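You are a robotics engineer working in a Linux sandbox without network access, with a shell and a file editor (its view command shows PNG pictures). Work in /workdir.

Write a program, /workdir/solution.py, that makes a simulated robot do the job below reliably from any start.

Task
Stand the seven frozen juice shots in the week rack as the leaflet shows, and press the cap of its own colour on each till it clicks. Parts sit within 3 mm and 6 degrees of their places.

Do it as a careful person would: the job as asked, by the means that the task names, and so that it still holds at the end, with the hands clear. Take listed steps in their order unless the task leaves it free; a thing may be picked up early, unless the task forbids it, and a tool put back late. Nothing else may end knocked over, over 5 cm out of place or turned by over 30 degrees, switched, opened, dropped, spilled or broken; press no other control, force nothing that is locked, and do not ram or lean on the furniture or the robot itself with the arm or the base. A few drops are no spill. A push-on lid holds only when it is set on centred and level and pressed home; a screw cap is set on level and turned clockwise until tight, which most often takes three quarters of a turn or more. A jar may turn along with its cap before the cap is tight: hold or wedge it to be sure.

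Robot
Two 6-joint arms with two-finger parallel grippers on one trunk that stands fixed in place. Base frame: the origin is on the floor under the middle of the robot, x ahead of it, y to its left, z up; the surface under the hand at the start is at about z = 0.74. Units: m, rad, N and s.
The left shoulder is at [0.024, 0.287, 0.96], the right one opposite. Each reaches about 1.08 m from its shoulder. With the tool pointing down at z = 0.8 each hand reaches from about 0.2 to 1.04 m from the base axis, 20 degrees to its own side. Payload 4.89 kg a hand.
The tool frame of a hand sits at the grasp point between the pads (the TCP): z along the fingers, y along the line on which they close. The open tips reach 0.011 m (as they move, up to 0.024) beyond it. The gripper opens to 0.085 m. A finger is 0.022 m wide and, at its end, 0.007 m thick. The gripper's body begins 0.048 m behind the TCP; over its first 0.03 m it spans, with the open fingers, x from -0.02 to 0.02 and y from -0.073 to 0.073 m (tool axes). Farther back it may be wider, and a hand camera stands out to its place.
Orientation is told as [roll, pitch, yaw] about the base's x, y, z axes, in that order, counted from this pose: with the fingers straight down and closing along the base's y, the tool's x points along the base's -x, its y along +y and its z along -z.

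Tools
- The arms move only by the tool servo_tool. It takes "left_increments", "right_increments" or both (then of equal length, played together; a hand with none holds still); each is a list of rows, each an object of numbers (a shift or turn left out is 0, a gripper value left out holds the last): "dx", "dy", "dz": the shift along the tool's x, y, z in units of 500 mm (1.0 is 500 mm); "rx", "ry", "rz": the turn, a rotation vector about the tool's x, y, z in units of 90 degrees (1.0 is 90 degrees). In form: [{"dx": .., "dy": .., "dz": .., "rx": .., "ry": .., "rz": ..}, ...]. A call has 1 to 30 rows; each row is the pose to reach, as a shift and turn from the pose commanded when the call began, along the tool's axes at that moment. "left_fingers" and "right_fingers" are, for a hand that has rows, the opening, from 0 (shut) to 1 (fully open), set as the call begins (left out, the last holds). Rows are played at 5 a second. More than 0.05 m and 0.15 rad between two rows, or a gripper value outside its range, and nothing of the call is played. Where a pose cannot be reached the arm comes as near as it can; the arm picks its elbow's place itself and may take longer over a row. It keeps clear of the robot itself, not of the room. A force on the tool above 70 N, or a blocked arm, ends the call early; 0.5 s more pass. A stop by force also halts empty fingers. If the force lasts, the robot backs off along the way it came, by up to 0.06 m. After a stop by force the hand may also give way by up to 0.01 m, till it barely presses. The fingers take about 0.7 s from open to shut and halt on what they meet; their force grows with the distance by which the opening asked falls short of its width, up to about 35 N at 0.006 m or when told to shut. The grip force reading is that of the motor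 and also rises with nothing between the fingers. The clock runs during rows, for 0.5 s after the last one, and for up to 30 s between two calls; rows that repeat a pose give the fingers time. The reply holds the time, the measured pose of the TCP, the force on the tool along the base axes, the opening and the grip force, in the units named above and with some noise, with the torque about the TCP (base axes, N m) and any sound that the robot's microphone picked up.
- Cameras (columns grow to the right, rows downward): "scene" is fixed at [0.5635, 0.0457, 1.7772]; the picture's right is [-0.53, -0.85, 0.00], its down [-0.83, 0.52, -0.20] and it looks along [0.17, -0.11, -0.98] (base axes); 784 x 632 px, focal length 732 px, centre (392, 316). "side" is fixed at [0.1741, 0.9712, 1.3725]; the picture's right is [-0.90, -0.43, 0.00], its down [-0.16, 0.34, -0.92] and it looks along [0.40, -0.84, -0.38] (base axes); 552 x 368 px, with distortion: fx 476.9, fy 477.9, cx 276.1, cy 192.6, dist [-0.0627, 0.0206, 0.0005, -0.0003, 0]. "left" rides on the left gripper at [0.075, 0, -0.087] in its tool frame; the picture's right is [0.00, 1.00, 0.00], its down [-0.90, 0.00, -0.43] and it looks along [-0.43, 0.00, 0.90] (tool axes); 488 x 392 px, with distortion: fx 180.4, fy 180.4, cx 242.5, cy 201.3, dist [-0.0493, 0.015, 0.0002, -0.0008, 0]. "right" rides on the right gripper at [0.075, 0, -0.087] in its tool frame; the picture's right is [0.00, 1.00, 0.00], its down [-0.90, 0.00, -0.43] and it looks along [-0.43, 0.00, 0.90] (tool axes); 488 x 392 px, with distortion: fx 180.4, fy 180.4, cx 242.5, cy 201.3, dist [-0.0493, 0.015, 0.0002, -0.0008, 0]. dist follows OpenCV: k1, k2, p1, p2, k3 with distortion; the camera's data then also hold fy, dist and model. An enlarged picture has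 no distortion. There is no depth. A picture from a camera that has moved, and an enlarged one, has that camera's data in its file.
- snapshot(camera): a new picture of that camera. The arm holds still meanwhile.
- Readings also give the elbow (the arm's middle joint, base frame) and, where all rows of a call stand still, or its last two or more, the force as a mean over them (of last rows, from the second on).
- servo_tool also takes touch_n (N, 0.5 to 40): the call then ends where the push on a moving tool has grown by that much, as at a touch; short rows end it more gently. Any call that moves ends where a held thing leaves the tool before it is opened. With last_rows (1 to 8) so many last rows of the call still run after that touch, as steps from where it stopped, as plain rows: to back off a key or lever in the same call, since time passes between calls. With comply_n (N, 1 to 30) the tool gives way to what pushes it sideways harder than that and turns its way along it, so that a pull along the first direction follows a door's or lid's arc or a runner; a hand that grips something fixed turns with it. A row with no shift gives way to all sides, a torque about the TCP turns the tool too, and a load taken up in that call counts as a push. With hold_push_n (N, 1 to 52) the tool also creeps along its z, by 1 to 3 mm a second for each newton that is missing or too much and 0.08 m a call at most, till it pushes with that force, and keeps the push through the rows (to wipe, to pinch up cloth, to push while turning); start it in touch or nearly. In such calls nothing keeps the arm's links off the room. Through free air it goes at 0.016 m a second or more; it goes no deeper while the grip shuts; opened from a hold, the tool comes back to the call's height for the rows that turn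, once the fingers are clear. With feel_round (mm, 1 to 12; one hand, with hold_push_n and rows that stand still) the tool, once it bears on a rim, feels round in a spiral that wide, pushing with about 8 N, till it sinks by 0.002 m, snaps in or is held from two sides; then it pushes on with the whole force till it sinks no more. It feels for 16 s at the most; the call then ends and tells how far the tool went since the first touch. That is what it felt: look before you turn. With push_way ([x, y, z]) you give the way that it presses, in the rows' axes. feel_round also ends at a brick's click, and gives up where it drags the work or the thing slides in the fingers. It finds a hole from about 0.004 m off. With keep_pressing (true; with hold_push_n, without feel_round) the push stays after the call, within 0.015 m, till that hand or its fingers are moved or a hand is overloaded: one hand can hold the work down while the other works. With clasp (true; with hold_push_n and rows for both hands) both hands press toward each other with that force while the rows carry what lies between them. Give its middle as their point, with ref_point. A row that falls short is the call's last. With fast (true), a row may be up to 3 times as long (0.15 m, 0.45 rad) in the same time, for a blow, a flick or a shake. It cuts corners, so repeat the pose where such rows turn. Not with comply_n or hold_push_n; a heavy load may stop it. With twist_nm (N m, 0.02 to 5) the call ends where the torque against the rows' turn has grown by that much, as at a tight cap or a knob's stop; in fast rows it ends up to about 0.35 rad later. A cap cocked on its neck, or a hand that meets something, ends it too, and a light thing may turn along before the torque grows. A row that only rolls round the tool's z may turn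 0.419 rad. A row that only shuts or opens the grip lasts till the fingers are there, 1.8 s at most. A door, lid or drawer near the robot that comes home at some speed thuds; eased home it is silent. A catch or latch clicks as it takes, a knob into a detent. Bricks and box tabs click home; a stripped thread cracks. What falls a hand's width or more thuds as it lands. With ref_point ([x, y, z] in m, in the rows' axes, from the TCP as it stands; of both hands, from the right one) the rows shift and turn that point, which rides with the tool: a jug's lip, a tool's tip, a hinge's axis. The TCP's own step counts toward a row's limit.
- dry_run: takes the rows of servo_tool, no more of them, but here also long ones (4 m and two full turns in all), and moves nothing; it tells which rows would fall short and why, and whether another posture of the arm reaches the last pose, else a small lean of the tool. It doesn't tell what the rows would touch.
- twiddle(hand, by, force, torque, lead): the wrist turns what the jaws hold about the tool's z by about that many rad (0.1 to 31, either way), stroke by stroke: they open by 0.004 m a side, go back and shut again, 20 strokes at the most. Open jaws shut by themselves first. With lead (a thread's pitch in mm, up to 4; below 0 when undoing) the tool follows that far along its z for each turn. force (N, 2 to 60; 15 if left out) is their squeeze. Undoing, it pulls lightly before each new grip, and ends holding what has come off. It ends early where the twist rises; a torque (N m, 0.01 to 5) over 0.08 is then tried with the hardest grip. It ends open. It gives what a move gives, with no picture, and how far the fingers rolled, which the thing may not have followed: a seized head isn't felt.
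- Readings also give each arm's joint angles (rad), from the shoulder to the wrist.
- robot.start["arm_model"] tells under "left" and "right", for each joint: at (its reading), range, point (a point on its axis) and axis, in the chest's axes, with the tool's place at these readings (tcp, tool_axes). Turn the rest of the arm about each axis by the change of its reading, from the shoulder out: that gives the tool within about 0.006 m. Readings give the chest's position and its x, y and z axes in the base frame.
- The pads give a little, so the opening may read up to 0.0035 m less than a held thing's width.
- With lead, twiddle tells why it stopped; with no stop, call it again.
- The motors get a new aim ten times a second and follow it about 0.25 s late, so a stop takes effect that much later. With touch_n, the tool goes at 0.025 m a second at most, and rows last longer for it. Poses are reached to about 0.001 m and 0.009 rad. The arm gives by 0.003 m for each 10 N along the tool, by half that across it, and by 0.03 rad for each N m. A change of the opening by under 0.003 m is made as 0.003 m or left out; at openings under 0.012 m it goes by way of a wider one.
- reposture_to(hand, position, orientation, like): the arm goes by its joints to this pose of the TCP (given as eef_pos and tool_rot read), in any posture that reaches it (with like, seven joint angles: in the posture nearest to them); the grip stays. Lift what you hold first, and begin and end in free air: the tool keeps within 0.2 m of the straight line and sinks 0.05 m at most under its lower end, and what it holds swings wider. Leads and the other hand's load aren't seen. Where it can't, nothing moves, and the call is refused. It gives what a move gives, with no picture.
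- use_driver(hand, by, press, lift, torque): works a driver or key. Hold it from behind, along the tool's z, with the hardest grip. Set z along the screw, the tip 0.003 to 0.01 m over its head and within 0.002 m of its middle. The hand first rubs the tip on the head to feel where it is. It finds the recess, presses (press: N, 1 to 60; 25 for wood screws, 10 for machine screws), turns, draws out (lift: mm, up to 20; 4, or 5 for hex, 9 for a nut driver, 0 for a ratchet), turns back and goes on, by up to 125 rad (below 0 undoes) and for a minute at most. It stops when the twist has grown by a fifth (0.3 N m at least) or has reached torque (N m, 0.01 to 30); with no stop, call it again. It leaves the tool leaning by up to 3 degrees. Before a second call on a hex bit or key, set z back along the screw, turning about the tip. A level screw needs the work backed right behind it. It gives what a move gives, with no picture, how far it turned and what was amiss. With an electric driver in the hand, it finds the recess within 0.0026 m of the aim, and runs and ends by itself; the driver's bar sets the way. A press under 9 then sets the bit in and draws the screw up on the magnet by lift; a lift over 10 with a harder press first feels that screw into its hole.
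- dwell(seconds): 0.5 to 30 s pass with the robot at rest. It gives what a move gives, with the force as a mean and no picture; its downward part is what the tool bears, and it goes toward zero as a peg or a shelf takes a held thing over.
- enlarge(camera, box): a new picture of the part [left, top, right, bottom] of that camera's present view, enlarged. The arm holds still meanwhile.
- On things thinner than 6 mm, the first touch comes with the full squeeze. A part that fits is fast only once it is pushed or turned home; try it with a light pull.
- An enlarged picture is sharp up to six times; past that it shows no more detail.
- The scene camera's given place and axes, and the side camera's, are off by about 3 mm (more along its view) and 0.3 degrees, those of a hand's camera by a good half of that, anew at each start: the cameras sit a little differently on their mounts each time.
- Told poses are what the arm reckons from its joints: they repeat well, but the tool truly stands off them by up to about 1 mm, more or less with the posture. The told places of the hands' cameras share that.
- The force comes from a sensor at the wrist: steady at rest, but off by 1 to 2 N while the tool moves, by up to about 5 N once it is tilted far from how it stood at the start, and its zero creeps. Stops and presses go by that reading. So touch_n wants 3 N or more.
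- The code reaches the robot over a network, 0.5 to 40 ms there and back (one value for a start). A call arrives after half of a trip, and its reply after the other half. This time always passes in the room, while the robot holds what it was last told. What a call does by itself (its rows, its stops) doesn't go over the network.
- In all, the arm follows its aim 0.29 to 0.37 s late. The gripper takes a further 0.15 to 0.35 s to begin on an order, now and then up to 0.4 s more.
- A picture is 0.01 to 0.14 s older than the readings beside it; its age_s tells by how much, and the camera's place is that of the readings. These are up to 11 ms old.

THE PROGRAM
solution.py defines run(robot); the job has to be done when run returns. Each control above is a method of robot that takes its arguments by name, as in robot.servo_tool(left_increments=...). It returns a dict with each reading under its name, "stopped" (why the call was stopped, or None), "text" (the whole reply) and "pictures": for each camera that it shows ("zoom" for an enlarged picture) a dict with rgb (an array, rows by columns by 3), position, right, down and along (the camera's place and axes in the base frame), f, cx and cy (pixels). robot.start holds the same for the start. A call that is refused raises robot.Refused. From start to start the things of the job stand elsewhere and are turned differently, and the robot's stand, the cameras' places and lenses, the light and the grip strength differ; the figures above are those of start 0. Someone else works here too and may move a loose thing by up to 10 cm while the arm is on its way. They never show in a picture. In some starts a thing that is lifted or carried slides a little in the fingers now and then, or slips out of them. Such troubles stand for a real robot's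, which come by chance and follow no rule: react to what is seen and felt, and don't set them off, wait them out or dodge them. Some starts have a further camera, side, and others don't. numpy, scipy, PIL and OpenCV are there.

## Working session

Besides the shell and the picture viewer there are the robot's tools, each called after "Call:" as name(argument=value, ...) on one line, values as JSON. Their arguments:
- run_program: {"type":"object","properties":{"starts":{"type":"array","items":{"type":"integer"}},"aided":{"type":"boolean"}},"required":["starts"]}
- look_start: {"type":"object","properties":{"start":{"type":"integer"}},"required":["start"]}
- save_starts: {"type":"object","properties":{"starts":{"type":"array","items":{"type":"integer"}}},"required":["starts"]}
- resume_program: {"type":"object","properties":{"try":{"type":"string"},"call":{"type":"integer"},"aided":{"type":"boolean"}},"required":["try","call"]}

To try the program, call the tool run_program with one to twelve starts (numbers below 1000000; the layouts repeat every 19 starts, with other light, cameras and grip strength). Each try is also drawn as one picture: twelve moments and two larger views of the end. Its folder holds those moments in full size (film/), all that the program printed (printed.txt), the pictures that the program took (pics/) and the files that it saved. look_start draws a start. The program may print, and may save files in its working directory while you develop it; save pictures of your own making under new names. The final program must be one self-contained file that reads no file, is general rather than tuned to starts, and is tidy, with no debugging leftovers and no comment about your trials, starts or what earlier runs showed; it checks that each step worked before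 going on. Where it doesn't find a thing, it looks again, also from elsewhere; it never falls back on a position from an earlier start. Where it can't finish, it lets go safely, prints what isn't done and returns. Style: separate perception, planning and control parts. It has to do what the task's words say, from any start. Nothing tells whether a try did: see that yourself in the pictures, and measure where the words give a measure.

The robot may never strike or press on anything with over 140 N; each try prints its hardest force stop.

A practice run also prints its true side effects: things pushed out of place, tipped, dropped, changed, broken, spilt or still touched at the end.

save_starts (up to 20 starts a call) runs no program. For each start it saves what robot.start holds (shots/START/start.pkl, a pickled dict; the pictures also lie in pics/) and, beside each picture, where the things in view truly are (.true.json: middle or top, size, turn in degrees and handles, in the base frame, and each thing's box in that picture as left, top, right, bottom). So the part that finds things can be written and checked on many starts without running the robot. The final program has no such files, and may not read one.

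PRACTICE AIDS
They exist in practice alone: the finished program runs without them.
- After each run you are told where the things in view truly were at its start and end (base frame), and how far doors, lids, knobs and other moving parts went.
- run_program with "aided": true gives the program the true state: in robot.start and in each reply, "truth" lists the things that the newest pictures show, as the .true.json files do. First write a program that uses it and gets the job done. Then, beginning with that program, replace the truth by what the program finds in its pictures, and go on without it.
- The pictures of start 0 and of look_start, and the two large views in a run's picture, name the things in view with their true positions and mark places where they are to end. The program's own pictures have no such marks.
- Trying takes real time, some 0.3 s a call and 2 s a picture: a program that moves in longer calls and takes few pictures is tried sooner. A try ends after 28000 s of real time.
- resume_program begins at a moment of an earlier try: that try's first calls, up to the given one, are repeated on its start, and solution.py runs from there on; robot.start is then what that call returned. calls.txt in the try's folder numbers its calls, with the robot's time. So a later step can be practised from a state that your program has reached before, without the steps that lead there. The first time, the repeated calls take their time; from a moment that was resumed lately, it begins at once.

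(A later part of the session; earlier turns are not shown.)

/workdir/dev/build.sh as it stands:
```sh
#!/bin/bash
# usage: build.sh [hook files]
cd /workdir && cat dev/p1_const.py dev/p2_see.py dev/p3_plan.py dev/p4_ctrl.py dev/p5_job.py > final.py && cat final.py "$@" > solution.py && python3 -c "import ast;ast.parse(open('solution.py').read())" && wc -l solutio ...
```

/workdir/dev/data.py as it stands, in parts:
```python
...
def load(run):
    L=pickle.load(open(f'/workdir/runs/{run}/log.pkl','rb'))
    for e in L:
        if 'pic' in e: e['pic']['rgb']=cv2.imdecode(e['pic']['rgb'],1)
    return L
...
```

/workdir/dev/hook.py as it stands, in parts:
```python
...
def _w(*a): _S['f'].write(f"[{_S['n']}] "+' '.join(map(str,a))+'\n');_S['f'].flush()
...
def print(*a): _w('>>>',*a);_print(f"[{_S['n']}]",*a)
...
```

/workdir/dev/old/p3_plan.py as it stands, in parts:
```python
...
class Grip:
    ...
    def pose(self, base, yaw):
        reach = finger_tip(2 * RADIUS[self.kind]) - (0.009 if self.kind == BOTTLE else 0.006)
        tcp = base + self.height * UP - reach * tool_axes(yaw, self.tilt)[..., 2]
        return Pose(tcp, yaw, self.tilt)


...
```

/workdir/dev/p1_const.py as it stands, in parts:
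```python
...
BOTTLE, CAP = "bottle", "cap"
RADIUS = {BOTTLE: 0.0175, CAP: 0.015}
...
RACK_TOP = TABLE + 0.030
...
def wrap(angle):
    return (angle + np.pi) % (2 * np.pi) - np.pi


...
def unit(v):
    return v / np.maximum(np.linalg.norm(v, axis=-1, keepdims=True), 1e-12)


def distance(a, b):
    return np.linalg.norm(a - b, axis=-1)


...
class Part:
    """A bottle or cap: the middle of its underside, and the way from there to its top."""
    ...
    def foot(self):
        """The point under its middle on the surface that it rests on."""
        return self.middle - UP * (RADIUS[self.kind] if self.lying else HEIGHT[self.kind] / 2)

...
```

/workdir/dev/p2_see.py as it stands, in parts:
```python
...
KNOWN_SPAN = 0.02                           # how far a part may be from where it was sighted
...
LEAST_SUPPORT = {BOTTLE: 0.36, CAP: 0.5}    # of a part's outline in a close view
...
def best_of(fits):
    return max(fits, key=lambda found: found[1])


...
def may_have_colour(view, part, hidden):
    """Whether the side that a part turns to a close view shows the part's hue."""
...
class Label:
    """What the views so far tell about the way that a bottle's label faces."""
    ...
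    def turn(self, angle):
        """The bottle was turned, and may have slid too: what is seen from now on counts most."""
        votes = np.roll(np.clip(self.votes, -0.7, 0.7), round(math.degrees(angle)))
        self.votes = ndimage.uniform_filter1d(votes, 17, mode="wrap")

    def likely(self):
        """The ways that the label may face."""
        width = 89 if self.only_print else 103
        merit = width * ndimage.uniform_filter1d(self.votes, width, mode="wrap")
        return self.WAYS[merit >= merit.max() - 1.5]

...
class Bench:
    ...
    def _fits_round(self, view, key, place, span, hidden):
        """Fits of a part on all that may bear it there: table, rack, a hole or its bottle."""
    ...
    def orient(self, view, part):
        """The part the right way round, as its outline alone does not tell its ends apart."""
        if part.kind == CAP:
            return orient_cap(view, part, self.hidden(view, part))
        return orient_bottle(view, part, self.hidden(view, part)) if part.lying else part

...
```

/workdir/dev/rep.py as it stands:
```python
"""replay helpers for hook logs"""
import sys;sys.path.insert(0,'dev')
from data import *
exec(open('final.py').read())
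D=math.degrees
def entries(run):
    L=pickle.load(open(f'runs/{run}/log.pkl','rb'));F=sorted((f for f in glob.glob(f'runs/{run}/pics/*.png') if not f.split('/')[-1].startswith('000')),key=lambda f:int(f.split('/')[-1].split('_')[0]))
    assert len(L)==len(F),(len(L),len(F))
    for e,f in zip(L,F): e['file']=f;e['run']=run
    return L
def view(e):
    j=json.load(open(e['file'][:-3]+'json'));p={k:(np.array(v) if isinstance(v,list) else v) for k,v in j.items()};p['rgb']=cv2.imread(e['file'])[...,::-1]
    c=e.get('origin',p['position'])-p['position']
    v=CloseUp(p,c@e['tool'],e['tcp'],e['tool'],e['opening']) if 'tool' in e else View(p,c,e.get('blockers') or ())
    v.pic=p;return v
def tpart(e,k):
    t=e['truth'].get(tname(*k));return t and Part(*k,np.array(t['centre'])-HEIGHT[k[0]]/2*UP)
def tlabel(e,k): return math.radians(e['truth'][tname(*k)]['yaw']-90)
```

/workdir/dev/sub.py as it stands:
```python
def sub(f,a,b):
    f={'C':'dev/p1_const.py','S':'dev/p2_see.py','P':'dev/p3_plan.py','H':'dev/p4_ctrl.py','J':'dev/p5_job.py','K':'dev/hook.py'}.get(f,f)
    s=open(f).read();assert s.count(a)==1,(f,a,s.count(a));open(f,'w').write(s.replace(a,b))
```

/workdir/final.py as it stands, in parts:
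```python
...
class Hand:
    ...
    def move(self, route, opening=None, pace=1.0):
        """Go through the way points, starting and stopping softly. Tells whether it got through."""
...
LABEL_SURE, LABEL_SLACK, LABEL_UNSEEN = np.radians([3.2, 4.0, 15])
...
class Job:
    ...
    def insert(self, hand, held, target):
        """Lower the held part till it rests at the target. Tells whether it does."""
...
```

```bash
cd /workdir && cat > dev/t55.py <<'EOF'
import sys;sys.path.insert(0,'dev')
from rep import *
R=pickle.load(open('dev/cands.pkl','rb'))
def choose(r,nms=None,top=True,margin=0.0):
    least=LEAST_SUPPORT[r['key'][0]]+0.05*(r['span']>KNOWN_SPAN)
    F=sorted(((Part(*p),s,c) for p,s,c in r['F'] if s>least),key=lambda f:-f[1])
    if not top: F=[f for f in F if not(f[0].kind==BOTTLE and not f[0].lying and f[0].foot[2]>RACK_TOP-0.002)]
    for i,(p,s,c) in enumerate(F):
        if not c: continue
        way=unit(p.middle-r['eye'])
        if nms and any(np.linalg.norm(np.cross(q.middle-r['eye'],way))<nms*RADIUS[p.kind]/0.015 and sq>s+margin for q,sq,_ in F[:i]): continue
        return p,s
    return None,0
def grade(r,p):
    t=r['t']
    if t is None: return 'none' if p is None else 'false?'
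    c=np.array(t['centre']);near=np.abs(c-r['place'])[:2].max()<r['span']
    if p is None: return 'miss' if near else 'none'
    lying=45<t['tilt']<135
    return 'ok' if distance(p.middle,c)<0.007 and p.lying==lying else 'WRONG'
base=None
for kw in({},dict(top=False),dict(top=False,nms=0.012),dict(top=False,nms=0.02),dict(top=False,nms=0.02,margin=0.08),dict(top=False,nms=0.03,margin=0.1)):
    G=[grade(r,choose(r,**kw)[0]) for r in R];print(kw,Counter(G))
    for r,g,i in zip(R,G,range(9999)):
        if (base is None and g in('WRONG','miss','false?')) or (base and base[i]!=g):
            p,s=choose(r,**kw);t=r['t']
            print('    ',r['run'],r['n'],r['key'],r['span'],base and base[i],g,round(s,2),p and (np.round(1000*(p.middle-t['centre'])),p.lying),t and (t['tilt'],t['centre'][2]))
    base=base or G
EOF
python3 dev/t55.py
```

```text
{} Counter({'none': 253, 'ok': 213, 'WRONG': 47, 'miss': 8})
     013_start17 40 ('bottle', 'purple') 0.008 None miss 0 None (0, 0.781)
     014_start13 74 ('bottle', 'green') 0.055 None WRONG 0.45 (array([-19.,  23.,   2.]), np.False_) (89, 0.787)
     014_start13 78 ('bottle', 'green') 0.055 None WRONG 0.6 (array([-14.,  20.,   0.]), np.True_) (89, 0.787)
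     014_start16 443 ('cap', 'red') 0.055 None miss 0 None (180, 0.778)
     014_start16 450 ('cap', 'red') 0.055 None WRONG 0.61 (array([-14.,  41.,   7.]), np.True_) (180, 0.778)
     014_start16 526 ('cap', 'red') 0.055 None miss 0 None (180, 0.778)
     014_start16 533 ('cap', 'red') 0.055 None WRONG 0.57 (array([-16.,  41.,   0.]), np.False_) (180, 0.778)
     014_start16 609 ('cap', 'red') 0.055 None WRONG 0.6 (array([16., 26.,  7.]), np.True_) (180, 0.778)
     014_start16 618 ('cap', 'red') 0.055 None WRONG 0.57 (array([-15.,  41.,   0.]), np.False_) (180, 0.778)
     014_start16 717 ('bottle', 'yellow') 0.055 None WRONG 0.56 (array([ 5., -3., -2.]), np.True_) (0, 0.789)
     014_start16 742 ('bottle', 'purple') 0.055 None WRONG 0.58 (array([-2., -3., -2.]), np.True_) (0, 0.789)
     014_start16 751 ('bottle', 'purple') 0.02 None WRONG 0.48 (array([-0., -2., -2.]), np.True_) (0, 0.789)
     014_start16 762 ('bottle', 'purple') 0.02 None WRONG 0.5 (array([-0., -3., -2.]), np.True_) (0, 0.789)
     014_start16 773 ('bottle', 'purple') 0.02 None WRONG 0.49 (array([-2., -3., -2.]), np.True_) (0, 0.789)
     014_start16 786 ('bottle', 'yellow') 0.055 None WRONG 0.55 (array([ 4., -3., -2.]), np.True_) (0, 0.789)
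     014_start16 814 ('bottle', 'purple') 0.02 None WRONG 0.49 (array([-2., -4., -2.]), np.True_) (0, 0.789)
     014_start16 824 ('bottle', 'purple') 0.02 None WRONG 0.5 (array([-2., -4., -2.]), np.True_) (0, 0.789)
     014_start16 834 ('bottle', 'purple') 0.02 None WRONG 0.46 (array([-1., -1., -2.]), np.True_) (0, 0.789)
     014_start16 853 ('bottle', 'yellow') 0.055 None WRONG 0.55 (array([ 5., -3., -2.]), np.True_) (0, 0.789)
     014_start16 879 ('bottle', 'purple') 0.02 None WRONG 0.51 (array([ -3., -24.,  -2.]), np.True_) (0, 0.789)
     014_start16 890 ('bottle', 'purple') 0.02 None WRONG 0.48 (array([ -6., -24.,  -2.]), np.True_) (0, 0.789)
     014_start16 916 ('bottle', 'purple') 0.02 None WRONG 0.49 (array([-2., -6., -2.]), np.True_) (0, 0.789)
     014_start16 974 ('cap', 'red') 0.055 None miss 0 None (180, 0.778)
     014_start16 976 ('cap', 'red') 0.055 None WRONG 0.65 (array([-34.,  40.,  47.]), np.False_) (180, 0.778)
     014_start16 986 ('cap', 'red') 0.055 None WRONG 0.68 (array([ 3., 42.,  0.]), np.False_) (180, 0.778)
     014_start16 1047 ('cap', 'red') 0.055 None miss 0 None (180, 0.778)
     014_start16 1049 ('cap', 'red') 0.055 None WRONG 0.65 (array([-34.,  40.,  47.]), np.False_) (180, 0.778)
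     014_start16 1059 ('cap', 'red') 0.055 None WRONG 0.67 (array([ 4., 42.,  0.]), np.False_) (180, 0.778)
     014_start16 1123 ('cap', 'red') 0.055 None miss 0 None (180, 0.778)
     014_start16 1125 ('cap', 'red') 0.055 None WRONG 0.66 (array([-34.,  40.,  47.]), np.False_) (180, 0.778)
     014_start16 1135 ('cap', 'red') 0.055 None WRONG 0.68 (array([ 4., 42.,  0.]), np.False_) (180, 0.778)
     014_start18 270 ('bottle', 'white') 0.02 None WRONG 0.56 (array([  3., -25.,  -1.]), np.True_) (90, 0.758)
     016_start19 305 ('bottle', 'red') 0.055 None WRONG 0.6 (array([-26.,   0.,   0.]), np.True_) (90, 0.787)
     016_start19 351 ('bottle', 'pink') 0.055 None WRONG 0.42 (array([ -55., -202.,   30.]), np.False_) (0, 0.781)
     016_start19 474 ('bottle', 'pink') 0.055 None miss 0 None (0, 0.781)
     016_start19 479 ('bottle', 'pink') 0.055 None WRONG 0.49 (array([ 119., -203.,    6.]), np.True_) (0, 0.781)
     016_start19 486 ('bottle', 'pink') 0.02 None WRONG 0.61 (array([  92., -199.,    6.]), np.True_) (0, 0.781)
     016_start19 514 ('bottle', 'pink') 0.02 None WRONG 0.6 (array([  66., -200.,    6.]), np.True_) (0, 0.781)
     016_start19 526 ('bottle', 'pink') 0.02 None WRONG 0.59 (array([  66., -200.,    6.]), np.True_) (0, 0.781)
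     016_start19 580 ('bottle', 'red') 0.02 None WRONG 0.54 (array([-94., 199.,  -7.]), np.False_) (84, 0.788)
     016_start19 619 ('bottle', 'pink') 0.055 None WRONG 0.7 (array([155., -62.,   6.]), np.True_) (0, 0.781)
     016_start19 648 ('bottle', 'pink') 0.055 None WRONG 0.71 (array([154., -62.,   6.]), np.True_) (0, 0.781)
     016_start19 676 ('bottle', 'pink') 0.055 None WRONG 0.69 (array([154., -62.,   6.]), np.True_) (0, 0.781)
     016_start19 691 ('bottle', 'pink') 0.055 None WRONG 0.67 (array([130., -63.,   6.]), np.True_) (0, 0.781)
     016_start35 169 ('bottle', 'purple') 0.055 None WRONG 0.47 (array([52., -3., -7.]), np.False_) (83, 0.788)
     016_start35 175 ('bottle', 'purple') 0.055 None WRONG 0.53 (array([-31.,  14.,  -1.]), np.True_) (83, 0.788)
     016_start35 249 ('bottle', 'purple') 0.055 None WRONG 0.46 (array([ 10., -32.,  -7.]), np.False_) (83, 0.788)
     016_start35 278 ('bottle', 'purple') 0.055 None miss 0 None (83, 0.788)
     016_start35 342 ('cap', 'green') 0.055 None WRONG 0.62 (array([-3.,  6.,  7.]), np.True_) (0, 0.778)
     016_start35 385 ('cap', 'green') 0.055 None WRONG 0.63 (array([2., 1., 7.]), np.True_) (0, 0.778)
     016_start35 396 ('cap', 'green') 0.02 None WRONG 0.52 (array([2., 1., 7.]), np.True_) (0, 0.778)
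     016_start35 563 ('cap', 'red') 0.055 None WRONG 0.65 (array([ 634., -138.,  731.]), np.True_) (0, 0.054)
     016_start35 604 ('cap', 'red') 0.055 None WRONG 0.56 (array([ 609., -113.,  731.]), np.True_) (0, 0.054)
     016_start56 411 ('cap', 'pink') 0.055 None WRONG 0.55 (array([582., -67., 731.]), np.True_) (180, 0.054)
     016_start56 439 ('cap', 'pink') 0.055 None WRONG 0.56 (array([582., -67., 731.]), np.True_) (180, 0.054)
{'top': False} Counter({'none': 254, 'ok': 207, 'WRONG': 52, 'miss': 8})
     014_start14 48 ('bottle', 'green') 0.055 ok WRONG 0.57 (array([ 16., -18., -24.]), np.True_) (0, 0.811)
     016_start19 83 ('bottle', 'green') 0.055 ok WRONG 0.54 (array([ 17., -17., -24.]), np.True_) (0, 0.811)
     016_start19 351 ('bottle', 'pink') 0.055 WRONG none 0 None (0, 0.781)
     016_start23 29 ('bottle', 'yellow') 0.055 ok WRONG 0.56 (array([  8., -26., -24.]), np.True_) (0, 0.811)
     016_start35 198 ('bottle', 'orange') 0.055 ok WRONG 0.55 (array([-49., -16., -24.]), np.True_) (0, 0.811)
     016_start35 463 ('bottle', 'red') 0.055 ok WRONG 0.61 (array([ 11.,   4., -24.]), np.True_) (0, 0.811)
     016_start56 102 ('bottle', 'purple') 0.055 ok WRONG 0.62 (array([ 26.,   5., -24.]), np.True_) (0, 0.811)
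{'top': False, 'nms': 0.012} Counter({'none': 257, 'ok': 207, 'WRONG': 43, 'miss': 14})
     014_start14 48 ('bottle', 'green') 0.055 ok WRONG 0.57 (array([ 16., -18., -24.]), np.True_) (0, 0.811)
     014_start16 533 ('cap', 'red') 0.055 WRONG none 0 None (180, 0.778)
     014_start16 609 ('cap', 'red') 0.055 WRONG miss 0 None (180, 0.778)
     014_start16 618 ('cap', 'red') 0.055 WRONG none 0 None (180, 0.778)
     014_start16 834 ('bottle', 'purple') 0.02 WRONG miss 0 None (0, 0.789)
     016_start19 83 ('bottle', 'green') 0.055 ok WRONG 0.54 (array([ 17., -17., -24.]), np.True_) (0, 0.811)
     016_start19 351 ('bottle', 'pink') 0.055 WRONG none 0 None (0, 0.781)
     016_start23 29 ('bottle', 'yellow') 0.055 ok WRONG 0.56 (array([  8., -26., -24.]), np.True_) (0, 0.811)
     016_start35 169 ('bottle', 'purple') 0.055 WRONG miss 0 None (83, 0.788)
     016_start35 198 ('bottle', 'orange') 0.055 ok WRONG 0.55 (array([-49., -16., -24.]), np.True_) (0, 0.811)
     016_start35 342 ('cap', 'green') 0.055 WRONG miss 0 None (0, 0.778)
     016_start35 385 ('cap', 'green') 0.055 WRONG miss 0 None (0, 0.778)
     016_start35 396 ('cap', 'green') 0.02 WRONG miss 0 None (0, 0.778)
     016_start35 463 ('bottle', 'red') 0.055 ok WRONG 0.61 (array([ 11.,   4., -24.]), np.True_) (0, 0.811)
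     016_start35 604 ('cap', 'red') 0.055 WRONG none 0 None (0, 0.054)
     016_start56 102 ('bottle', 'purple') 0.055 ok WRONG 0.62 (array([ 26.,   5., -24.]), np.True_) (0, 0.811)
{'top': False, 'nms': 0.02} Counter({'none': 259, 'ok': 207, 'WRONG': 40, 'miss': 15})
     014_start14 48 ('bottle', 'green') 0.055 ok WRONG 0.57 (array([ 16., -18., -24.]), np.True_) (0, 0.811)
     014_start16 533 ('cap', 'red') 0.055 WRONG none 0 None (180, 0.778)
     014_start16 609 ('cap', 'red') 0.055 WRONG miss 0 None (180, 0.778)
     014_start16 618 ('cap', 'red') 0.055 WRONG none 0 None (180, 0.778)
     014_start16 834 ('bottle', 'purple') 0.02 WRONG miss 0 None (0, 0.789)
     014_start16 916 ('bottle', 'purple') 0.02 WRONG miss 0 None (0, 0.789)
     016_start19 83 ('bottle', 'green') 0.055 ok WRONG 0.54 (array([ 17., -17., -24.]), np.True_) (0, 0.811)
     016_start19 351 ('bottle', 'pink') 0.055 WRONG none 0 None (0, 0.781)
     016_start23 29 ('bottle', 'yellow') 0.055 ok WRONG 0.56 (array([  8., -26., -24.]), np.True_) (0, 0.811)
     016_start35 169 ('bottle', 'purple') 0.055 WRONG miss 0 None (83, 0.788)
     016_start35 198 ('bottle', 'orange') 0.055 ok WRONG 0.55 (array([-49., -16., -24.]), np.True_) (0, 0.811)
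     016_start35 342 ('cap', 'green') 0.055 WRONG miss 0 None (0, 0.778)
     016_start35 385 ('cap', 'green') 0.055 WRONG miss 0 None (0, 0.778)
     016_start35 396 ('cap', 'green') 0.02 WRONG miss 0 None (0, 0.778)
     016_start35 463 ('bottle', 'red') 0.055 ok WRONG 0.61 (array([ 11.,   4., -24.]), np.True_) (0, 0.811)
     016_start35 563 ('cap', 'red') 0.055 WRONG none 0 None (0, 0.054)
     016_start35 604 ('cap', 'red') 0.055 WRONG none 0 None (0, 0.054)
     016_start56 102 ('bottle', 'purple') 0.055 ok WRONG 0.62 (array([ 26.,   5., -24.]), np.True_) (0, 0.811)
     016_start56 411 ('cap', 'pink') 0.055 WRONG none 0 None (180, 0.054)
{'top': False, 'nms': 0.02, 'margin': 0.08} Counter({'none': 255, 'ok': 207, 'WRONG': 47, 'miss': 12})
     014_start14 48 ('bottle', 'green') 0.055 ok WRONG 0.57 (array([ 16., -18., -24.]), np.True_) (0, 0.811)
     014_start16 916 ('bottle', 'purple') 0.02 WRONG miss 0 None (0, 0.789)
     016_start19 83 ('bottle', 'green') 0.055 ok WRONG 0.54 (array([ 17., -17., -24.]), np.True_) (0, 0.811)
     016_start19 351 ('bottle', 'pink') 0.055 WRONG none 0 None (0, 0.781)
     016_start23 29 ('bottle', 'yellow') 0.055 ok WRONG 0.56 (array([  8., -26., -24.]), np.True_) (0, 0.811)
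     016_start35 198 ('bottle', 'orange') 0.055 ok WRONG 0.55 (array([-49., -16., -24.]), np.True_) (0, 0.811)
     016_start35 342 ('cap', 'green') 0.055 WRONG miss 0 None (0, 0.778)
     016_start35 385 ('cap', 'green') 0.055 WRONG miss 0 None (0, 0.778)
     016_start35 396 ('cap', 'green') 0.02 WRONG miss 0 None (0, 0.778)
     016_start35 463 ('bottle', 'red') 0.055 ok WRONG 0.61 (array([ 11.,   4., -24.]), np.True_) (0, 0.811)
     016_start56 102 ('bottle', 'purple') 0.055 ok WRONG 0.62 (array([ 26.,   5., -24.]), np.True_) (0, 0.811)
     016_start56 411 ('cap', 'pink') 0.055 WRONG none 0 None (180, 0.054)
{'top': False, 'nms': 0.03, 'margin': 0.1} Counter({'none': 255, 'ok': 207, 'WRONG': 47, 'miss': 12})
     014_start14 48 ('bottle', 'green') 0.055 ok WRONG 0.57 (array([ 16., -18., -24.]), np.True_) (0, 0.811)
     014_start16 916 ('bottle', 'purple') 0.02 WRONG miss 0 None (0, 0.789)
     016_start19 83 ('bottle', 'green') 0.055 ok WRONG 0.54 (array([ 17., -17., -24.]), np.True_) (0, 0.811)
     016_start19 351 ('bottle', 'pink') 0.055 WRONG none 0 None (0, 0.781)
     016_start23 29 ('bottle', 'yellow') 0.055 ok WRONG 0.56 (array([  8., -26., -24.]), np.True_) (0, 0.811)
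     016_start35 198 ('bottle', 'orange') 0.055 ok WRONG 0.55 (array([-49., -16., -24.]), np.True_) (0, 0.811)
     016_start35 342 ('cap', 'green') 0.055 WRONG miss 0 None (0, 0.778)
     016_start35 385 ('cap', 'green') 0.055 WRONG miss 0 None (0, 0.778)
     016_start35 396 ('cap', 'green') 0.02 WRONG miss 0 None (0, 0.778)
     016_start35 463 ('bottle', 'red') 0.055 ok WRONG 0.61 (array([ 11.,   4., -24.]), np.True_) (0, 0.811)
     016_start35 604 ('cap', 'red') 0.055 WRONG none 0 None (0, 0.054)
     016_start56 102 ('bottle', 'purple') 0.055 ok WRONG 0.62 (array([ 26.,   5., -24.]), np.True_) (0, 0.811)
```

```bash
cd /workdir && cat > /tmp/e3.py <<'EOF'
import sys;sys.path.insert(0,'/workdir/dev')
from sub import sub
sub('S','''        fits = [found for found in self._fits_round(view, key, place, span, hidden)
                if found[1] > least and may_have_colour(view, found[0], hidden)]
        if not fits:
            return None
        part = self.orient(view, best_of(fits)[0])
''','''        fits = [found for found in self._fits_round(view, key, place, span, hidden)
                if found[1] > least]
        fits = [(part, support) for part, support in fits if may_have_colour(view, part, hidden)
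                and not any(more > support and apart_in(view, part, other) < 0.02
                            for other, more in fits)]
        if not fits:
            return None
        part = self.orient(view, best_of(fits)[0])
''')
sub('S','''def sight_parts(view, hidden):''','''def apart_in(view, part, other):
    """How far the other part lies from the camera's line of sight to a part."""
    return np.linalg.norm(np.cross(other.middle - view.origin, unit(part.middle - view.origin)))


def sight_parts(view, hidden):''')
sub('S','''        way = unit(part.middle - view.origin)
        for first, site in sites:
            if np.linalg.norm(np.cross(first.middle - view.origin, way)) < 0.024:
''','''        for first, site in sites:
            if apart_in(view, part, first) < 0.024:
''')
sub('S','''        self.votes = np.zeros(360)              # for each way: label (+) or bare bottle (-)
''','''        self.width = 89 if self.only_print else 103     # in degrees
        self.votes = np.zeros(360)              # for each way: label (+) or bare bottle (-)
''')
sub('S','''        votes = np.roll(np.clip(self.votes, -0.7, 0.7), round(math.degrees(angle)))
        self.votes = ndimage.uniform_filter1d(votes, 17, mode="wrap")
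''','''        off = np.abs(wrap(np.subtract.outer(self.WAYS, self.likely() + angle)))
        chance = (off < math.radians(self.width / 2)).mean(1)
        votes = 0.4 * np.select([chance > 0.9, chance < 0.1], [1.0, -1.0])
        self.votes = ndimage.uniform_filter1d(votes, 17, mode="wrap")
''')
sub('S','''        width = 89 if self.only_print else 103
        merit = width * ndimage.uniform_filter1d(self.votes, width, mode="wrap")
''','''        merit = self.width * ndimage.uniform_filter1d(self.votes, self.width, mode="wrap")
''')
sub('J','''            if abs(turn) > 0.025:
''','''            if abs(turn) > 0.025 and part.label.doubt < LABEL_UNSEEN:
''')
EOF
python3 /tmp/e3.py; dev/build.sh; python3 - <<'EOF'
import sys;sys.path.insert(0,'dev')
from rep import *
for lo,hi in((0,0),(-2,2),(-10,10),(-40,40),(-80,80),(-179,179)):
    L=Label('red');L.likely=lambda:np.radians(np.arange(lo,hi+1))
    L.turn(1.0);del L.likely
    a=(round(D(L.way),1),round(D(L.doubt),1));L.turn(0.05);print(lo,hi,a,round(D(L.way),1),round(D(L.doubt),1))
EOF
```

```text
2031 solution.py
0 0 (57.0, 5.0) 60.0 5.0
-2 2 (57.0, 5.0) 60.0 5.0
-10 10 (57.0, 7.0) 60.0 6.0
-40 40 (57.0, 31.0) 60.0 24.0
-80 80 (57.0, 66.0) 60.0 55.0
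-179 179 (-90.0, 180.0) -90.0 180.0
```

```bash
cd /workdir && python3 - <<'EOF'
import sys;sys.path.insert(0,'/workdir/dev')
from sub import sub
sub('J','np.radians([3.2, 4.0, 15])','np.radians([3.2, 3.5, 15])')
EOF
cat > dev/h_chaos3.py <<'EOF'
_lu=Job.line_up;_done=set()
def _line(s,hand,held):
    r=_lu(s,hand,held)
    if held.kind==BOTTLE and held.key not in _done:
        _done.add(held.key);hand.move([replace(hand.pose,yaw=hand.pose.yaw+0.21*(-1)**len(_done))]);_w('CHAOS turn')
    return r
Job.line_up=_line
EOF
dev/build.sh dev/hook.py dev/h_chaos3.py
```

```text
2128 solution.py
```

Call:
run_program(starts=[205,201,209,204], aided=true)

```text
start 205: the program ran to its end; ended at 1031 s after 518 calls; force stops 0; side effects: none; picture: runs/019_start205/film.png
truly, at the start (base frame, m): week rack middle [0.716, -0.106, 0.755], turned 92.0 degrees; ginger shot bottle middle [0.688, 0.128, 0.781], turned 86.0 degrees; kale shot bottle middle [0.575, 0.012, 0.781], turned -124.0 degrees; beet shot bottle middle [0.704, 0.215, 0.781], turned -133.0 degrees; carrot shot bottle middle [0.58, -0.076, 0.781], turned 130.0 degrees; coconut shot bottle middle [0.515, 0.141, 0.781], turned -2.0 degrees; berry shot bottle middle [0.884, 0.226, 0.781], turned -135.0 degrees; melon shot bottle middle [0.635, 0.213, 0.781], turned -55.0 degrees; yellow bottle cap middle [0.692, -0.296, 0.748], turned -139.0 degrees; green bottle cap middle [0.445, -0.272, 0.748], turned 146.0 degrees; purple bottle cap middle [0.516, -0.222, 0.748], turned 113.0 degrees; orange bottle cap middle [0.636, -0.436, 0.748], turned -4.0 degrees; white bottle cap middle [0.548, -0.152, 0.748], turned 63.0 degrees; red bottle cap middle [0.504, -0.082, 0.748],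 turned -171.0 degrees; pink bottle cap middle [0.603, -0.313, 0.748], turned 25.0 degrees; pulp cup middle [0.69, 0.318, 0.793], turned -90.0 degrees
truly, at the end (base frame, m): week rack middle [0.717, -0.106, 0.755], turned 92.0 degrees; ginger shot bottle middle [0.684, -0.196, 0.789], turned 90.0 degrees; kale shot bottle middle [0.682, -0.138, 0.789], turned 95.0 degrees; beet shot bottle middle [0.68, -0.077, 0.789], turned 90.0 degrees; carrot shot bottle middle [0.678, -0.017, 0.789], turned 94.0 degrees; coconut shot bottle middle [0.742, -0.165, 0.789], turned 90.0 degrees; berry shot bottle middle [0.739, -0.105, 0.789], turned 104.0 degrees; melon shot bottle middle [0.738, -0.045, 0.789], turned 92.0 degrees; yellow bottle cap middle [0.684, -0.196, 0.825], turned -139.0 degrees; green bottle cap middle [0.682, -0.138, 0.825], turned 146.0 degrees; purple bottle cap middle [0.68, -0.077, 0.825], turned 113.0 degrees; orange bottle cap middle [0.678, -0.017, 0.825], turned 81.0 degrees; white bottle cap middle [0.742, -0.165, 0.825], turned 63.0 degrees; red bottle cap middle [0.739, -0.105, 0.825], turned -171.0 degrees; pink bottle cap middle [0.738, -0.045, 0.825], turned 24.0 degrees; hopper middle [0.565, 0.39, 0.766], turned -90.0 degrees
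[35] yellow bottle: its label does not face the front
[82] green bottle: its label does not face the front
[135] purple bottle: its label does not face the front
[183] orange bottle: its label does not face the front
[317] white bottle: its label does not face the front
[341] white bottle: its label does not face the front
[423] pink bottle: its label does not face the front
[518] All seven shots stand in the rack with their caps on.
[518] final 1.6/-2/36 1.3/3/36 1.0/-2/36 0.9/2/36 1.1/-2/36 2.0/12/36 0.9/0/36

start 201: the program ran to its end; ended at 848 s after 417 calls; force stops 0; side effects: none; picture: runs/019_start201/film.png
truly, at the start (base frame, m): week rack middle [0.853, -0.021, 0.755], turned -96.0 degrees; ginger shot bottle middle [0.619, -0.047, 0.781], turned 57.0 degrees; kale shot bottle middle [0.974, 0.342, 0.781], turned 18.0 degrees; beet shot bottle middle [1.03, 0.24, 0.781], turned -20.0 degrees; carrot shot bottle middle [0.717, 0.039, 0.781], turned 124.0 degrees; coconut shot bottle middle [0.928, 0.249, 0.781], turned -152.0 degrees; berry shot bottle middle [0.653, 0.192, 0.781], turned 20.0 degrees; melon shot bottle middle [0.71, 0.18, 0.781], turned -91.0 degrees; yellow bottle cap middle [0.722, -0.223, 0.748], turned -159.0 degrees; green bottle cap middle [0.722, -0.096, 0.748], turned -79.0 degrees; purple bottle cap middle [0.697, -0.158, 0.748], turned -10.0 degrees; orange bottle cap middle [0.873, -0.206, 0.748], turned -80.0 degrees; white bottle cap middle [0.667, -0.233, 0.748], turned -50.0 degrees; red bottle cap middle [0.746, -0.282, 0.748], turned 157.0 degrees; pink bottle cap middle [0.955, -0.31, 0.748], turned -103.0 degrees; hopper middle [0.715, 0.44, 0.766], turned -90.0 degrees
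truly, at the end (base frame, m): week rack middle [0.854, -0.021, 0.755], turned -97.0 degrees; ginger shot bottle middle [0.901, 0.063, 0.789], turned -109.0 degrees; kale shot bottle middle [0.894, 0.004, 0.789], turned -85.0 degrees; beet shot bottle middle [0.885, -0.056, 0.789], turned -108.0 degrees; carrot shot bottle middle [0.879, -0.115, 0.789], turned -97.0 degrees; coconut shot bottle middle [0.838, 0.042, 0.789], turned -109.0 degrees; berry shot bottle middle [0.831, -0.018, 0.789], turned -97.0 degrees; melon shot bottle middle [0.823, -0.077, 0.789], turned -108.0 degrees; yellow bottle cap middle [0.901, 0.063, 0.825], turned -159.0 degrees; green bottle cap middle [0.894, 0.004, 0.825], turned -79.0 degrees; purple bottle cap middle [0.885, -0.056, 0.825], turned -9.0 degrees; orange bottle cap middle [0.879, -0.115, 0.825], turned -75.0 degrees; white bottle cap middle [0.838, 0.042, 0.825], turned -50.0 degrees; red bottle cap middle [0.831, -0.018, 0.825], turned 157.0 degrees; pink bottle cap middle [0.823, -0.077, 0.825], turned -103.0 degrees; hopper middle [0.715, 0.44, 0.766], turned -90.0 degrees
[139] orange bottle: its label does not face the front
[297] red bottle: its label does not face the front
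[308] red bottle: it is not where it should be
[417] All seven shots stand in the rack with their caps on.
[417] final 1.7/-12/36 1.7/12/36 1.0/-11/36 1.3/0/36 0.7/-12/36 0.8/0/36 0.6/-11/36

start 209: the program ran to its end; ended at 946 s after 469 calls; force stops 0; side effects: none; picture: runs/019_start209/film.png
truly, at the start (base frame, m): week rack middle [0.853, -0.082, 0.755], turned -86.0 degrees; ginger shot bottle middle [0.871, 0.202, 0.781], turned -126.0 degrees; kale shot bottle middle [0.556, 0.099, 0.781], turned -90.0 degrees; beet shot bottle middle [0.809, 0.239, 0.781], turned 179.0 degrees; carrot shot bottle middle [0.697, -0.068, 0.781], turned 145.0 degrees; coconut shot bottle middle [0.744, 0.137, 0.781], turned 68.0 degrees; berry shot bottle middle [0.666, -0.003, 0.781], turned -162.0 degrees; melon shot bottle middle [0.918, 0.114, 0.781], turned -171.0 degrees; yellow bottle cap middle [0.819, -0.266, 0.748], turned 35.0 degrees; green bottle cap middle [0.612, -0.176, 0.748], turned 57.0 degrees; purple bottle cap middle [0.734, -0.259, 0.748], turned -4.0 degrees; orange bottle cap middle [0.898, -0.272, 0.748], turned -6.0 degrees; white bottle cap middle [0.538, -0.169, 0.748], turned 129.0 degrees; red bottle cap middle [0.871, -0.326, 0.748], turned -95.0 degrees; pink bottle cap middle [0.733, -0.163, 0.748], turned -74.0 degrees; hopper middle [0.715, 0.39, 0.766], turned -90.0 degrees
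truly, at the end (base frame, m): week rack middle [0.854, -0.082, 0.755], turned -86.0 degrees; ginger shot bottle middle [0.883, 0.009, 0.789], turned -87.0 degrees; kale shot bottle middle [0.886, -0.051, 0.789], turned -73.0 degrees; beet shot bottle middle [0.892, -0.11, 0.789], turned -99.0 degrees; carrot shot bottle middle [0.895, -0.169, 0.789], turned -74.0 degrees; coconut shot bottle middle [0.827, -0.025, 0.789], turned -85.0 degrees; berry shot bottle middle [0.83, -0.084, 0.789], turned -86.0 degrees; melon shot bottle middle [0.834, -0.144, 0.789], turned -97.0 degrees; yellow bottle cap middle [0.883, 0.009, 0.825], turned 36.0 degrees; green bottle cap middle [0.886, -0.051, 0.825], turned 56.0 degrees; purple bottle cap middle [0.892, -0.11, 0.825], turned -5.0 degrees; orange bottle cap middle [0.895, -0.169, 0.825], turned -6.0 degrees; white bottle cap middle [0.827, -0.025, 0.825], turned 129.0 degrees; red bottle cap middle [0.83, -0.084, 0.825], turned -95.0 degrees; pink bottle cap middle [0.834, -0.144, 0.825], turned -75.0 degrees; hopper middle [0.715, 0.39, 0.766], turned -90.0 degrees
[29] yellow bottle: its label does not face the front
[51] yellow bottle: its label does not face the front
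[276] white bottle: its label does not face the front
[303] white bottle: its label does not face the front
[354] red bottle: its label does not face the front
[362] red bottle: it is not where it should be
[469] All seven shots stand in the rack with their caps on.
[469] final 1.3/-1/36 1.6/13/36 1.1/-13/36 0.4/12/36 1.6/1/36 0.3/0/36 0.5/-11/36

start 204: the program ran to its end; ended at 926 s after 491 calls; force stops 0; side effects: none; picture: runs/019_start204/film.png
truly, at the start (base frame, m): week rack middle [0.757, -0.045, 0.755], turned -96.0 degrees; ginger shot bottle middle [0.57, 0.268, 0.781], turned -142.0 degrees; kale shot bottle middle [0.74, 0.185, 0.781], turned 156.0 degrees; beet shot bottle middle [0.582, 0.33, 0.781], turned 163.0 degrees; carrot shot bottle middle [0.807, 0.193, 0.781], turned -100.0 degrees; coconut shot bottle middle [0.58, 0.101, 0.781], turned 152.0 degrees; berry shot bottle middle [0.602, 0.175, 0.781], turned -74.0 degrees; melon shot bottle middle [0.633, 0.028, 0.781], turned 108.0 degrees; yellow bottle cap middle [0.783, -0.314, 0.748], turned 172.0 degrees; green bottle cap middle [0.539, -0.097, 0.748], turned -59.0 degrees; purple bottle cap middle [0.771, -0.227, 0.748], turned 10.0 degrees; orange bottle cap middle [0.642, -0.234, 0.748], turned 154.0 degrees; white bottle cap middle [0.478, -0.154, 0.748], turned -90.0 degrees; red bottle cap middle [0.626, -0.045, 0.748], turned -153.0 degrees; pink bottle cap middle [0.687, -0.338, 0.748], turned -87.0 degrees; pulp cup middle [0.74, 0.368, 0.793], turned -90.0 degrees
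truly, at the end (base frame, m): week rack middle [0.757, -0.045, 0.755], turned -96.0 degrees; ginger shot bottle middle [0.802, 0.04, 0.789], turned -97.0 degrees; kale shot bottle middle [0.795, -0.02, 0.789], turned -97.0 degrees; beet shot bottle middle [0.788, -0.08, 0.789], turned -94.0 degrees; carrot shot bottle middle [0.782, -0.139, 0.789], turned -84.0 degrees; coconut shot bottle middle [0.741, 0.016, 0.789], turned -106.0 degrees; berry shot bottle middle [0.734, -0.043, 0.789], turned -94.0 degrees; melon shot bottle middle [0.728, -0.102, 0.789], turned -94.0 degrees; yellow bottle cap middle [0.802, 0.04, 0.825], turned -177.0 degrees; green bottle cap middle [0.795, -0.02, 0.825], turned -59.0 degrees; purple bottle cap middle [0.788, -0.08, 0.825], turned 10.0 degrees; orange bottle cap middle [0.782, -0.139, 0.825], turned 153.0 degrees; white bottle cap middle [0.741, 0.016, 0.825], turned -90.0 degrees; red bottle cap middle [0.734, -0.043, 0.825], turned -153.0 degrees; pink bottle cap middle [0.728, -0.102, 0.825], turned -86.0 degrees; hopper middle [0.615, 0.44, 0.766], turned -90.0 degrees
[32] yellow bottle: its label does not face the front
[81] green bottle: its label does not face the front
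[137] purple bottle: its label does not face the front
[200] yellow cap: it is not where it should be
[338] red bottle: its label does not face the front
[351] red bottle: it slipped out of the fingers
[398] pink bottle: its label does not face the front
[491] All seven shots stand in the rack with their caps on.
[491] final 1.2/-1/36 1.2/-1/36 1.6/2/36 0.9/12/36 2.0/-10/36 1.0/2/36 1.2/2/36
```

```bash
cd /workdir && grep -A4 CHAOS runs/019_start201/trace.txt | grep -v insert | cut -c1-130 | head -40; awk -F'[][]' '$2>=296 && $2<=330' runs/019_start201/trace.txt | cut -c1-150;  awk -F'[][]' '$2>=354 && $2<=370' runs/019_start209/trace.txt | cut -c1-150; awk -F'[][]' '$2>=338 && $2<=375' runs/019_start204/trace.txt | cut -c1-150
```

```text
[27] CHAOS turn
[33]    lower 0.0243 8.0 touch [0.8996 0.0672 0.8109]
[37]   confirm 0.005 standing 0.68 d(1.3 -1.5 0.0) err(1.5 -0.9 0.0) lab 10 doubt 2
[39] green bottle t=80
--
[54] CHAOS turn
[57]    lower 0.0240 8.0 touch [0.8895 0.0094 0.8285]
[58]    !  ['the left tool went since the first touch: [0.0004, -0.0004, 0.0]'] F [-2.4, 2.0, 7.0] [0.8899, 0.0085, 0.8106]
[62]   confirm 0.005 standing 0.66 d(1.5 -0.7 0.0) err(0.1 0.4 0.0) lab -11 doubt 2
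--
[97] CHAOS turn
[105]   confirm 0.005 standing 0.71 d(0.2 -0.8 0.0) err(0.5 -0.5 0.0) lab 11 doubt 2
[108] orange bottle t=201
[110]   recognise orange bottle 0.02 standing 0.69 lying 0.33 err(0.9 0.7 0.0) lab -65 doubt 84
--
[126] CHAOS turn
[135]   confirm 0.005 standing 0.65 d(0.7 -0.4 0.0) err(1.0 -0.3 0.0) lab -11 doubt 5
[137]   confirm 0.006 standing 0.68 d(-1.1 -0.6 0.0) err(-0.1 -0.9 0.0) lab -5 doubt 4
[139]   confirm 0.006 standing 0.68 d(0.2 0.0 0.0) err(0.1 -0.9 0.0) lab -2 doubt 2
--
[264] CHAOS turn
[270]   confirm 0.005 standing 0.60 d(1.1 -0.2 0.0) err(0.8 -0.0 0.0) lab 10 doubt 2
[273] red bottle t=446
[276]   recognise red bottle 0.02 standing 0.71 lying 0.33 err(0.4 -0.5 0.0) lab 0 doubt 2
--
[289] CHAOS turn
[295]   confirm 0.005 standing 0.69 d(0.6 -0.2 0.0) err(-0.2 -0.8 0.0) lab -8 doubt 4
[297]   confirm 0.006 standing 0.68 d(0.0 0.0 0.0) err(-0.2 -0.8 0.0) lab -1 doubt 1
[297] >>> red bottle: its label does not face the front
--
[347] CHAOS turn
[353]   confirm 0.005 standing 0.61 d(1.1 0.9 0.0) err(1.0 -0.2 0.0) lab 9 doubt 2
[355] white cap t=575
[357]   recognise white cap 0.02 standing 0.71 lying 0.45 bore 0.09 err(0.6 0.4 0.0)
[297]   confirm 0.006 standing 0.68 d(0.0 0.0 0.0) err(-0.2 -0.8 0.0) lab -1 doubt 1
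[297] >>> red bottle: its label does not face the front
[300] red bottle t=487
[302]   recognise red bottle 0.02 standing 0.48 lying 0.49 standing 0.76 err(-0.2 0.7 0.0) lab -1 doubt 1
[302]  hop left tilt 26>26 yaw 35>25 cost 1.1 seat True
[304]   confirm 0.012 standing 0.71 d(-1.3 -0.9 0.0) err(-1.5 -0.3 0.0) lab -1 doubt 1
[308]   confirm 0.005 standing 0.20 NONE
[308] >>> red bottle: it is not where it should be
[311] red bottle t=510
[313]   recognise red bottle 0.02 standing 0.47 lying 0.49 standing 0.75 err(-0.2 0.3 0.0) lab -1 doubt 1
[313]  hop left tilt 10>10 yaw -45>-56 cost 1.6 seat True
[315]   confirm 0.012 standing 0.69 d(0.4 0.0 0.0) err(0.2 0.3 0.0) lab -1 doubt 1
[320]   confirm 0.005 standing 0.65 d(-0.2 0.2 0.0) err(0.0 0.5 0.0) lab -1 doubt 1
[324]   held held 0.69 rack 0.74 hole 0.85 err(1.2 0.0 -0.2) lab -2 seat err(1.0 0.4) REL(-0.2 0.3)
[329]   insert True miss (-0.1 -0.8 0.1)
[354]   confirm 0.006 standing 0.69 d(0.0 0.4 0.0) err(-0.2 -0.2 0.0) lab -1 doubt 2
[354] >>> red bottle: its label does not face the front
[356] red bottle t=551
[358]   recognise red bottle 0.02 standing 0.48 lying 0.48 standing 0.70 err(-0.6 -0.2 0.0) lab -1 doubt 1
[358]  hop left tilt 34>34 yaw 45>34 cost 1.3 seat True
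[360]   confirm 0.012 standing 0.63 d(0.6 0.6 0.0) err(-0.0 0.3 0.0) lab 0 doubt 0
[362]   confirm 0.005 standing 0.20 NONE
[362] >>> red bottle: it is not where it should be
[365] red bottle t=570
[367]   recognise red bottle 0.02 standing 0.46 lying 0.47 standing 0.70 err(-0.6 -0.2 0.0) lab -0 doubt 0
[367]  hop left tilt 10>10 yaw -35>-46 cost 1.5 seat True
[369]   confirm 0.012 standing 0.71 d(-0.2 0.2 0.0) err(-0.8 -0.0 0.0) lab -0 doubt 0
[338]   confirm 0.005 standing 0.71 d(0.2 -0.9 0.0) err(-0.5 -1.0 0.0) lab -2 doubt 3
[338] >>> red bottle: its label does not face the front
[340] red bottle t=508
[342]   recognise red bottle 0.02 standing 0.52 lying 0.49 standing 0.69 err(-0.5 -1.1 0.0) lab 0 doubt 1
[342]  hop left tilt 18>18 yaw 30>19 cost 1.2 seat True
[345]   confirm 0.012 standing 0.67 d(-0.8 1.5 0.0) err(-1.3 0.4 0.0) lab 1 doubt 1
[349]   confirm 0.005 standing 0.37 d(0.4 0.2 0.0) err(-0.9 0.6 0.0) lab 1 doubt 1
[351]    ! stopped in row 4 (left hand): the held thing left the tool; the commanded pose is now the  [] F [-0.9, 0.3, 0.6] [0.729, -0.044, 0.8943]
[351] >>> red bottle: it slipped out of the fingers
[353]   survey MISSING red bottle
[353] red bottle t=532
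[355]   recognise red bottle 0.055 lying 0.66 standing 0.63 lying 0.59 standing 0.77 err(0.0 -0.5 0.0) lab -4 doubt 2
[357]   confirm 0.005 standing 0.70 d(-0.7 -0.9 0.0) err(-0.7 -1.4 0.0) lab -4 doubt 2
[357]  hop left tilt 0>0 yaw -30>-36 cost 1.2 seat True
[359]   confirm 0.012 standing 0.72 d(0.6 1.1 0.0) err(-0.2 -0.3 0.0) lab -2 doubt 2
[362]   confirm 0.005 standing 0.70 d(-0.2 0.0 0.0) err(-0.4 -0.3 0.0) lab -2 doubt 2
[366]   held held 0.70 rack 0.72 hole 0.83 err(-0.4 -1.0 -0.3) lab -2 seat err(0.5 -0.5) REL(0.8 0.5)
[369]   insert True miss (0.0 -0.4 0.3)
[373]   confirm 0.005 standing 0.71 d(0.4 0.0 0.0) err(-0.0 -1.0 0.0) lab -2 doubt 2
[375] pink bottle t=572
```

```bash
cd /workdir && cat > /tmp/e4.py <<'EOF'
import sys;sys.path.insert(0,'/workdir/dev')
from sub import sub
sub('S','''        """The bottle was turned, and may have slid too: what is seen from now on counts most."""
        off = np.abs(wrap(np.subtract.outer(self.WAYS, self.likely() + angle)))
        chance = (off < math.radians(self.width / 2)).mean(1)
        votes = 0.4 * np.select([chance > 0.9, chance < 0.1], [1.0, -1.0])
        self.votes = ndimage.uniform_filter1d(votes, 17, mode="wrap")
''','''        """The bottle was turned, and may have slid too: what was known is now a mere hint."""
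        off = np.abs(wrap(np.subtract.outer(self.WAYS, self.likely() + angle)))
        self.votes = 0.03 * np.sign(math.radians(self.width / 2) - off).mean(1)
''')
sub('S','''    def worth(self, sides):''','''    def rules_out(self, way):
        """Whether the label clearly does not face that way."""
        return abs(wrap(self.way - way)) > LABEL_SLACK + max(self.doubt - LABEL_SURE, 0.0)

    def worth(self, sides):''')
sub('S','''LEAST_HOLE_SUPPORT = 0.66                   # of the rim of an empty hole
''','''LEAST_HOLE_SUPPORT = 0.66                   # of the rim of an empty hole
LABEL_SURE = math.radians(3.2)              # doubt about a label's way that needs no more looks
LABEL_UNSEEN = math.radians(20)             # doubt that is too much to go on with
LABEL_SLACK = math.radians(4)               # how far a label may be turned from the front
''')
sub('J','''LABEL_SURE, LABEL_SLACK, LABEL_UNSEEN = np.radians([3.2, 3.5, 15])
''','')
sub('J','''            turn = np.clip(wrap(bench.front - part.label.way), -0.1, 0.1)
            if abs(turn) > 0.025 and part.label.doubt < LABEL_UNSEEN:
''','''            if part.label.rules_out(bench.front):
                turn = np.clip(wrap(bench.front - part.label.way), -0.1, 0.1)
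''')
sub('J','''abs(wrap(part.label.way - self.bench.front)) > LABEL_SLACK:''','''part.label.rules_out(self.bench.front):''')
EOF
python3 /tmp/e4.py; dev/build.sh dev/hook.py dev/h_chaos3.py; python3 - <<'EOF'
import sys;sys.path.insert(0,'dev')
from rep import *
for lo,hi in((0,0),(-2,2),(-10,10),(-40,40),(-80,80),(-179,179)):
    L=Label('red');L.likely=lambda:np.radians(np.arange(lo,hi+1))
    L.turn(1.0);del L.likely
    a=(round(D(L.way),1),round(D(L.doubt),1));L.turn(0.05);print(lo,hi,a,round(D(L.way),1),round(D(L.doubt),1))
EOF
```

```text
2132 solution.py
0 0 (57.0, 24.0) 60.0 37.0
-2 2 (57.0, 26.0) 60.0 38.0
-10 10 (57.0, 30.0) 60.0 40.0
-40 40 (57.0, 45.0) 60.0 47.0
-80 80 (57.0, 72.0) 60.0 64.0
-179 179 (-90.0, 180.0) -90.0 180.0
```

```bash
cd /workdir && python3 - <<'EOF'
import sys;sys.path.insert(0,'/workdir/dev')
from sub import sub
sub('S','self.votes = 0.03 * np.sign','self.votes = 0.065 * np.sign')
sub('S','LABEL_UNSEEN = math.radians(20) ','LABEL_UNSEEN = math.radians(15) ')
EOF
dev/build.sh dev/hook.py dev/h_chaos3.py; python3 - <<'EOF'
import sys;sys.path.insert(0,'dev')
from rep import *
for lo,hi in((0,0),(-2,2),(-10,10),(-40,40),(-80,80),(-179,179)):
    L=Label('red');L.likely=lambda:np.radians(np.arange(lo,hi+1))
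    L.turn(1.0);del L.likely
    a=(round(D(L.way),1),round(D(L.doubt),1));L.turn(0.05);print(lo,hi,a,round(D(L.way),1),round(D(L.doubt),1))
EOF
```

```text
2132 solution.py
0 0 (57.0, 11.0) 60.0 17.0
-2 2 (57.0, 12.0) 60.0 17.0
-10 10 (57.0, 16.0) 60.0 19.0
-40 40 (57.0, 30.0) 60.0 26.0
-80 80 (57.0, 46.0) 60.0 32.0
-179 179 (-90.0, 180.0) -90.0 180.0
```

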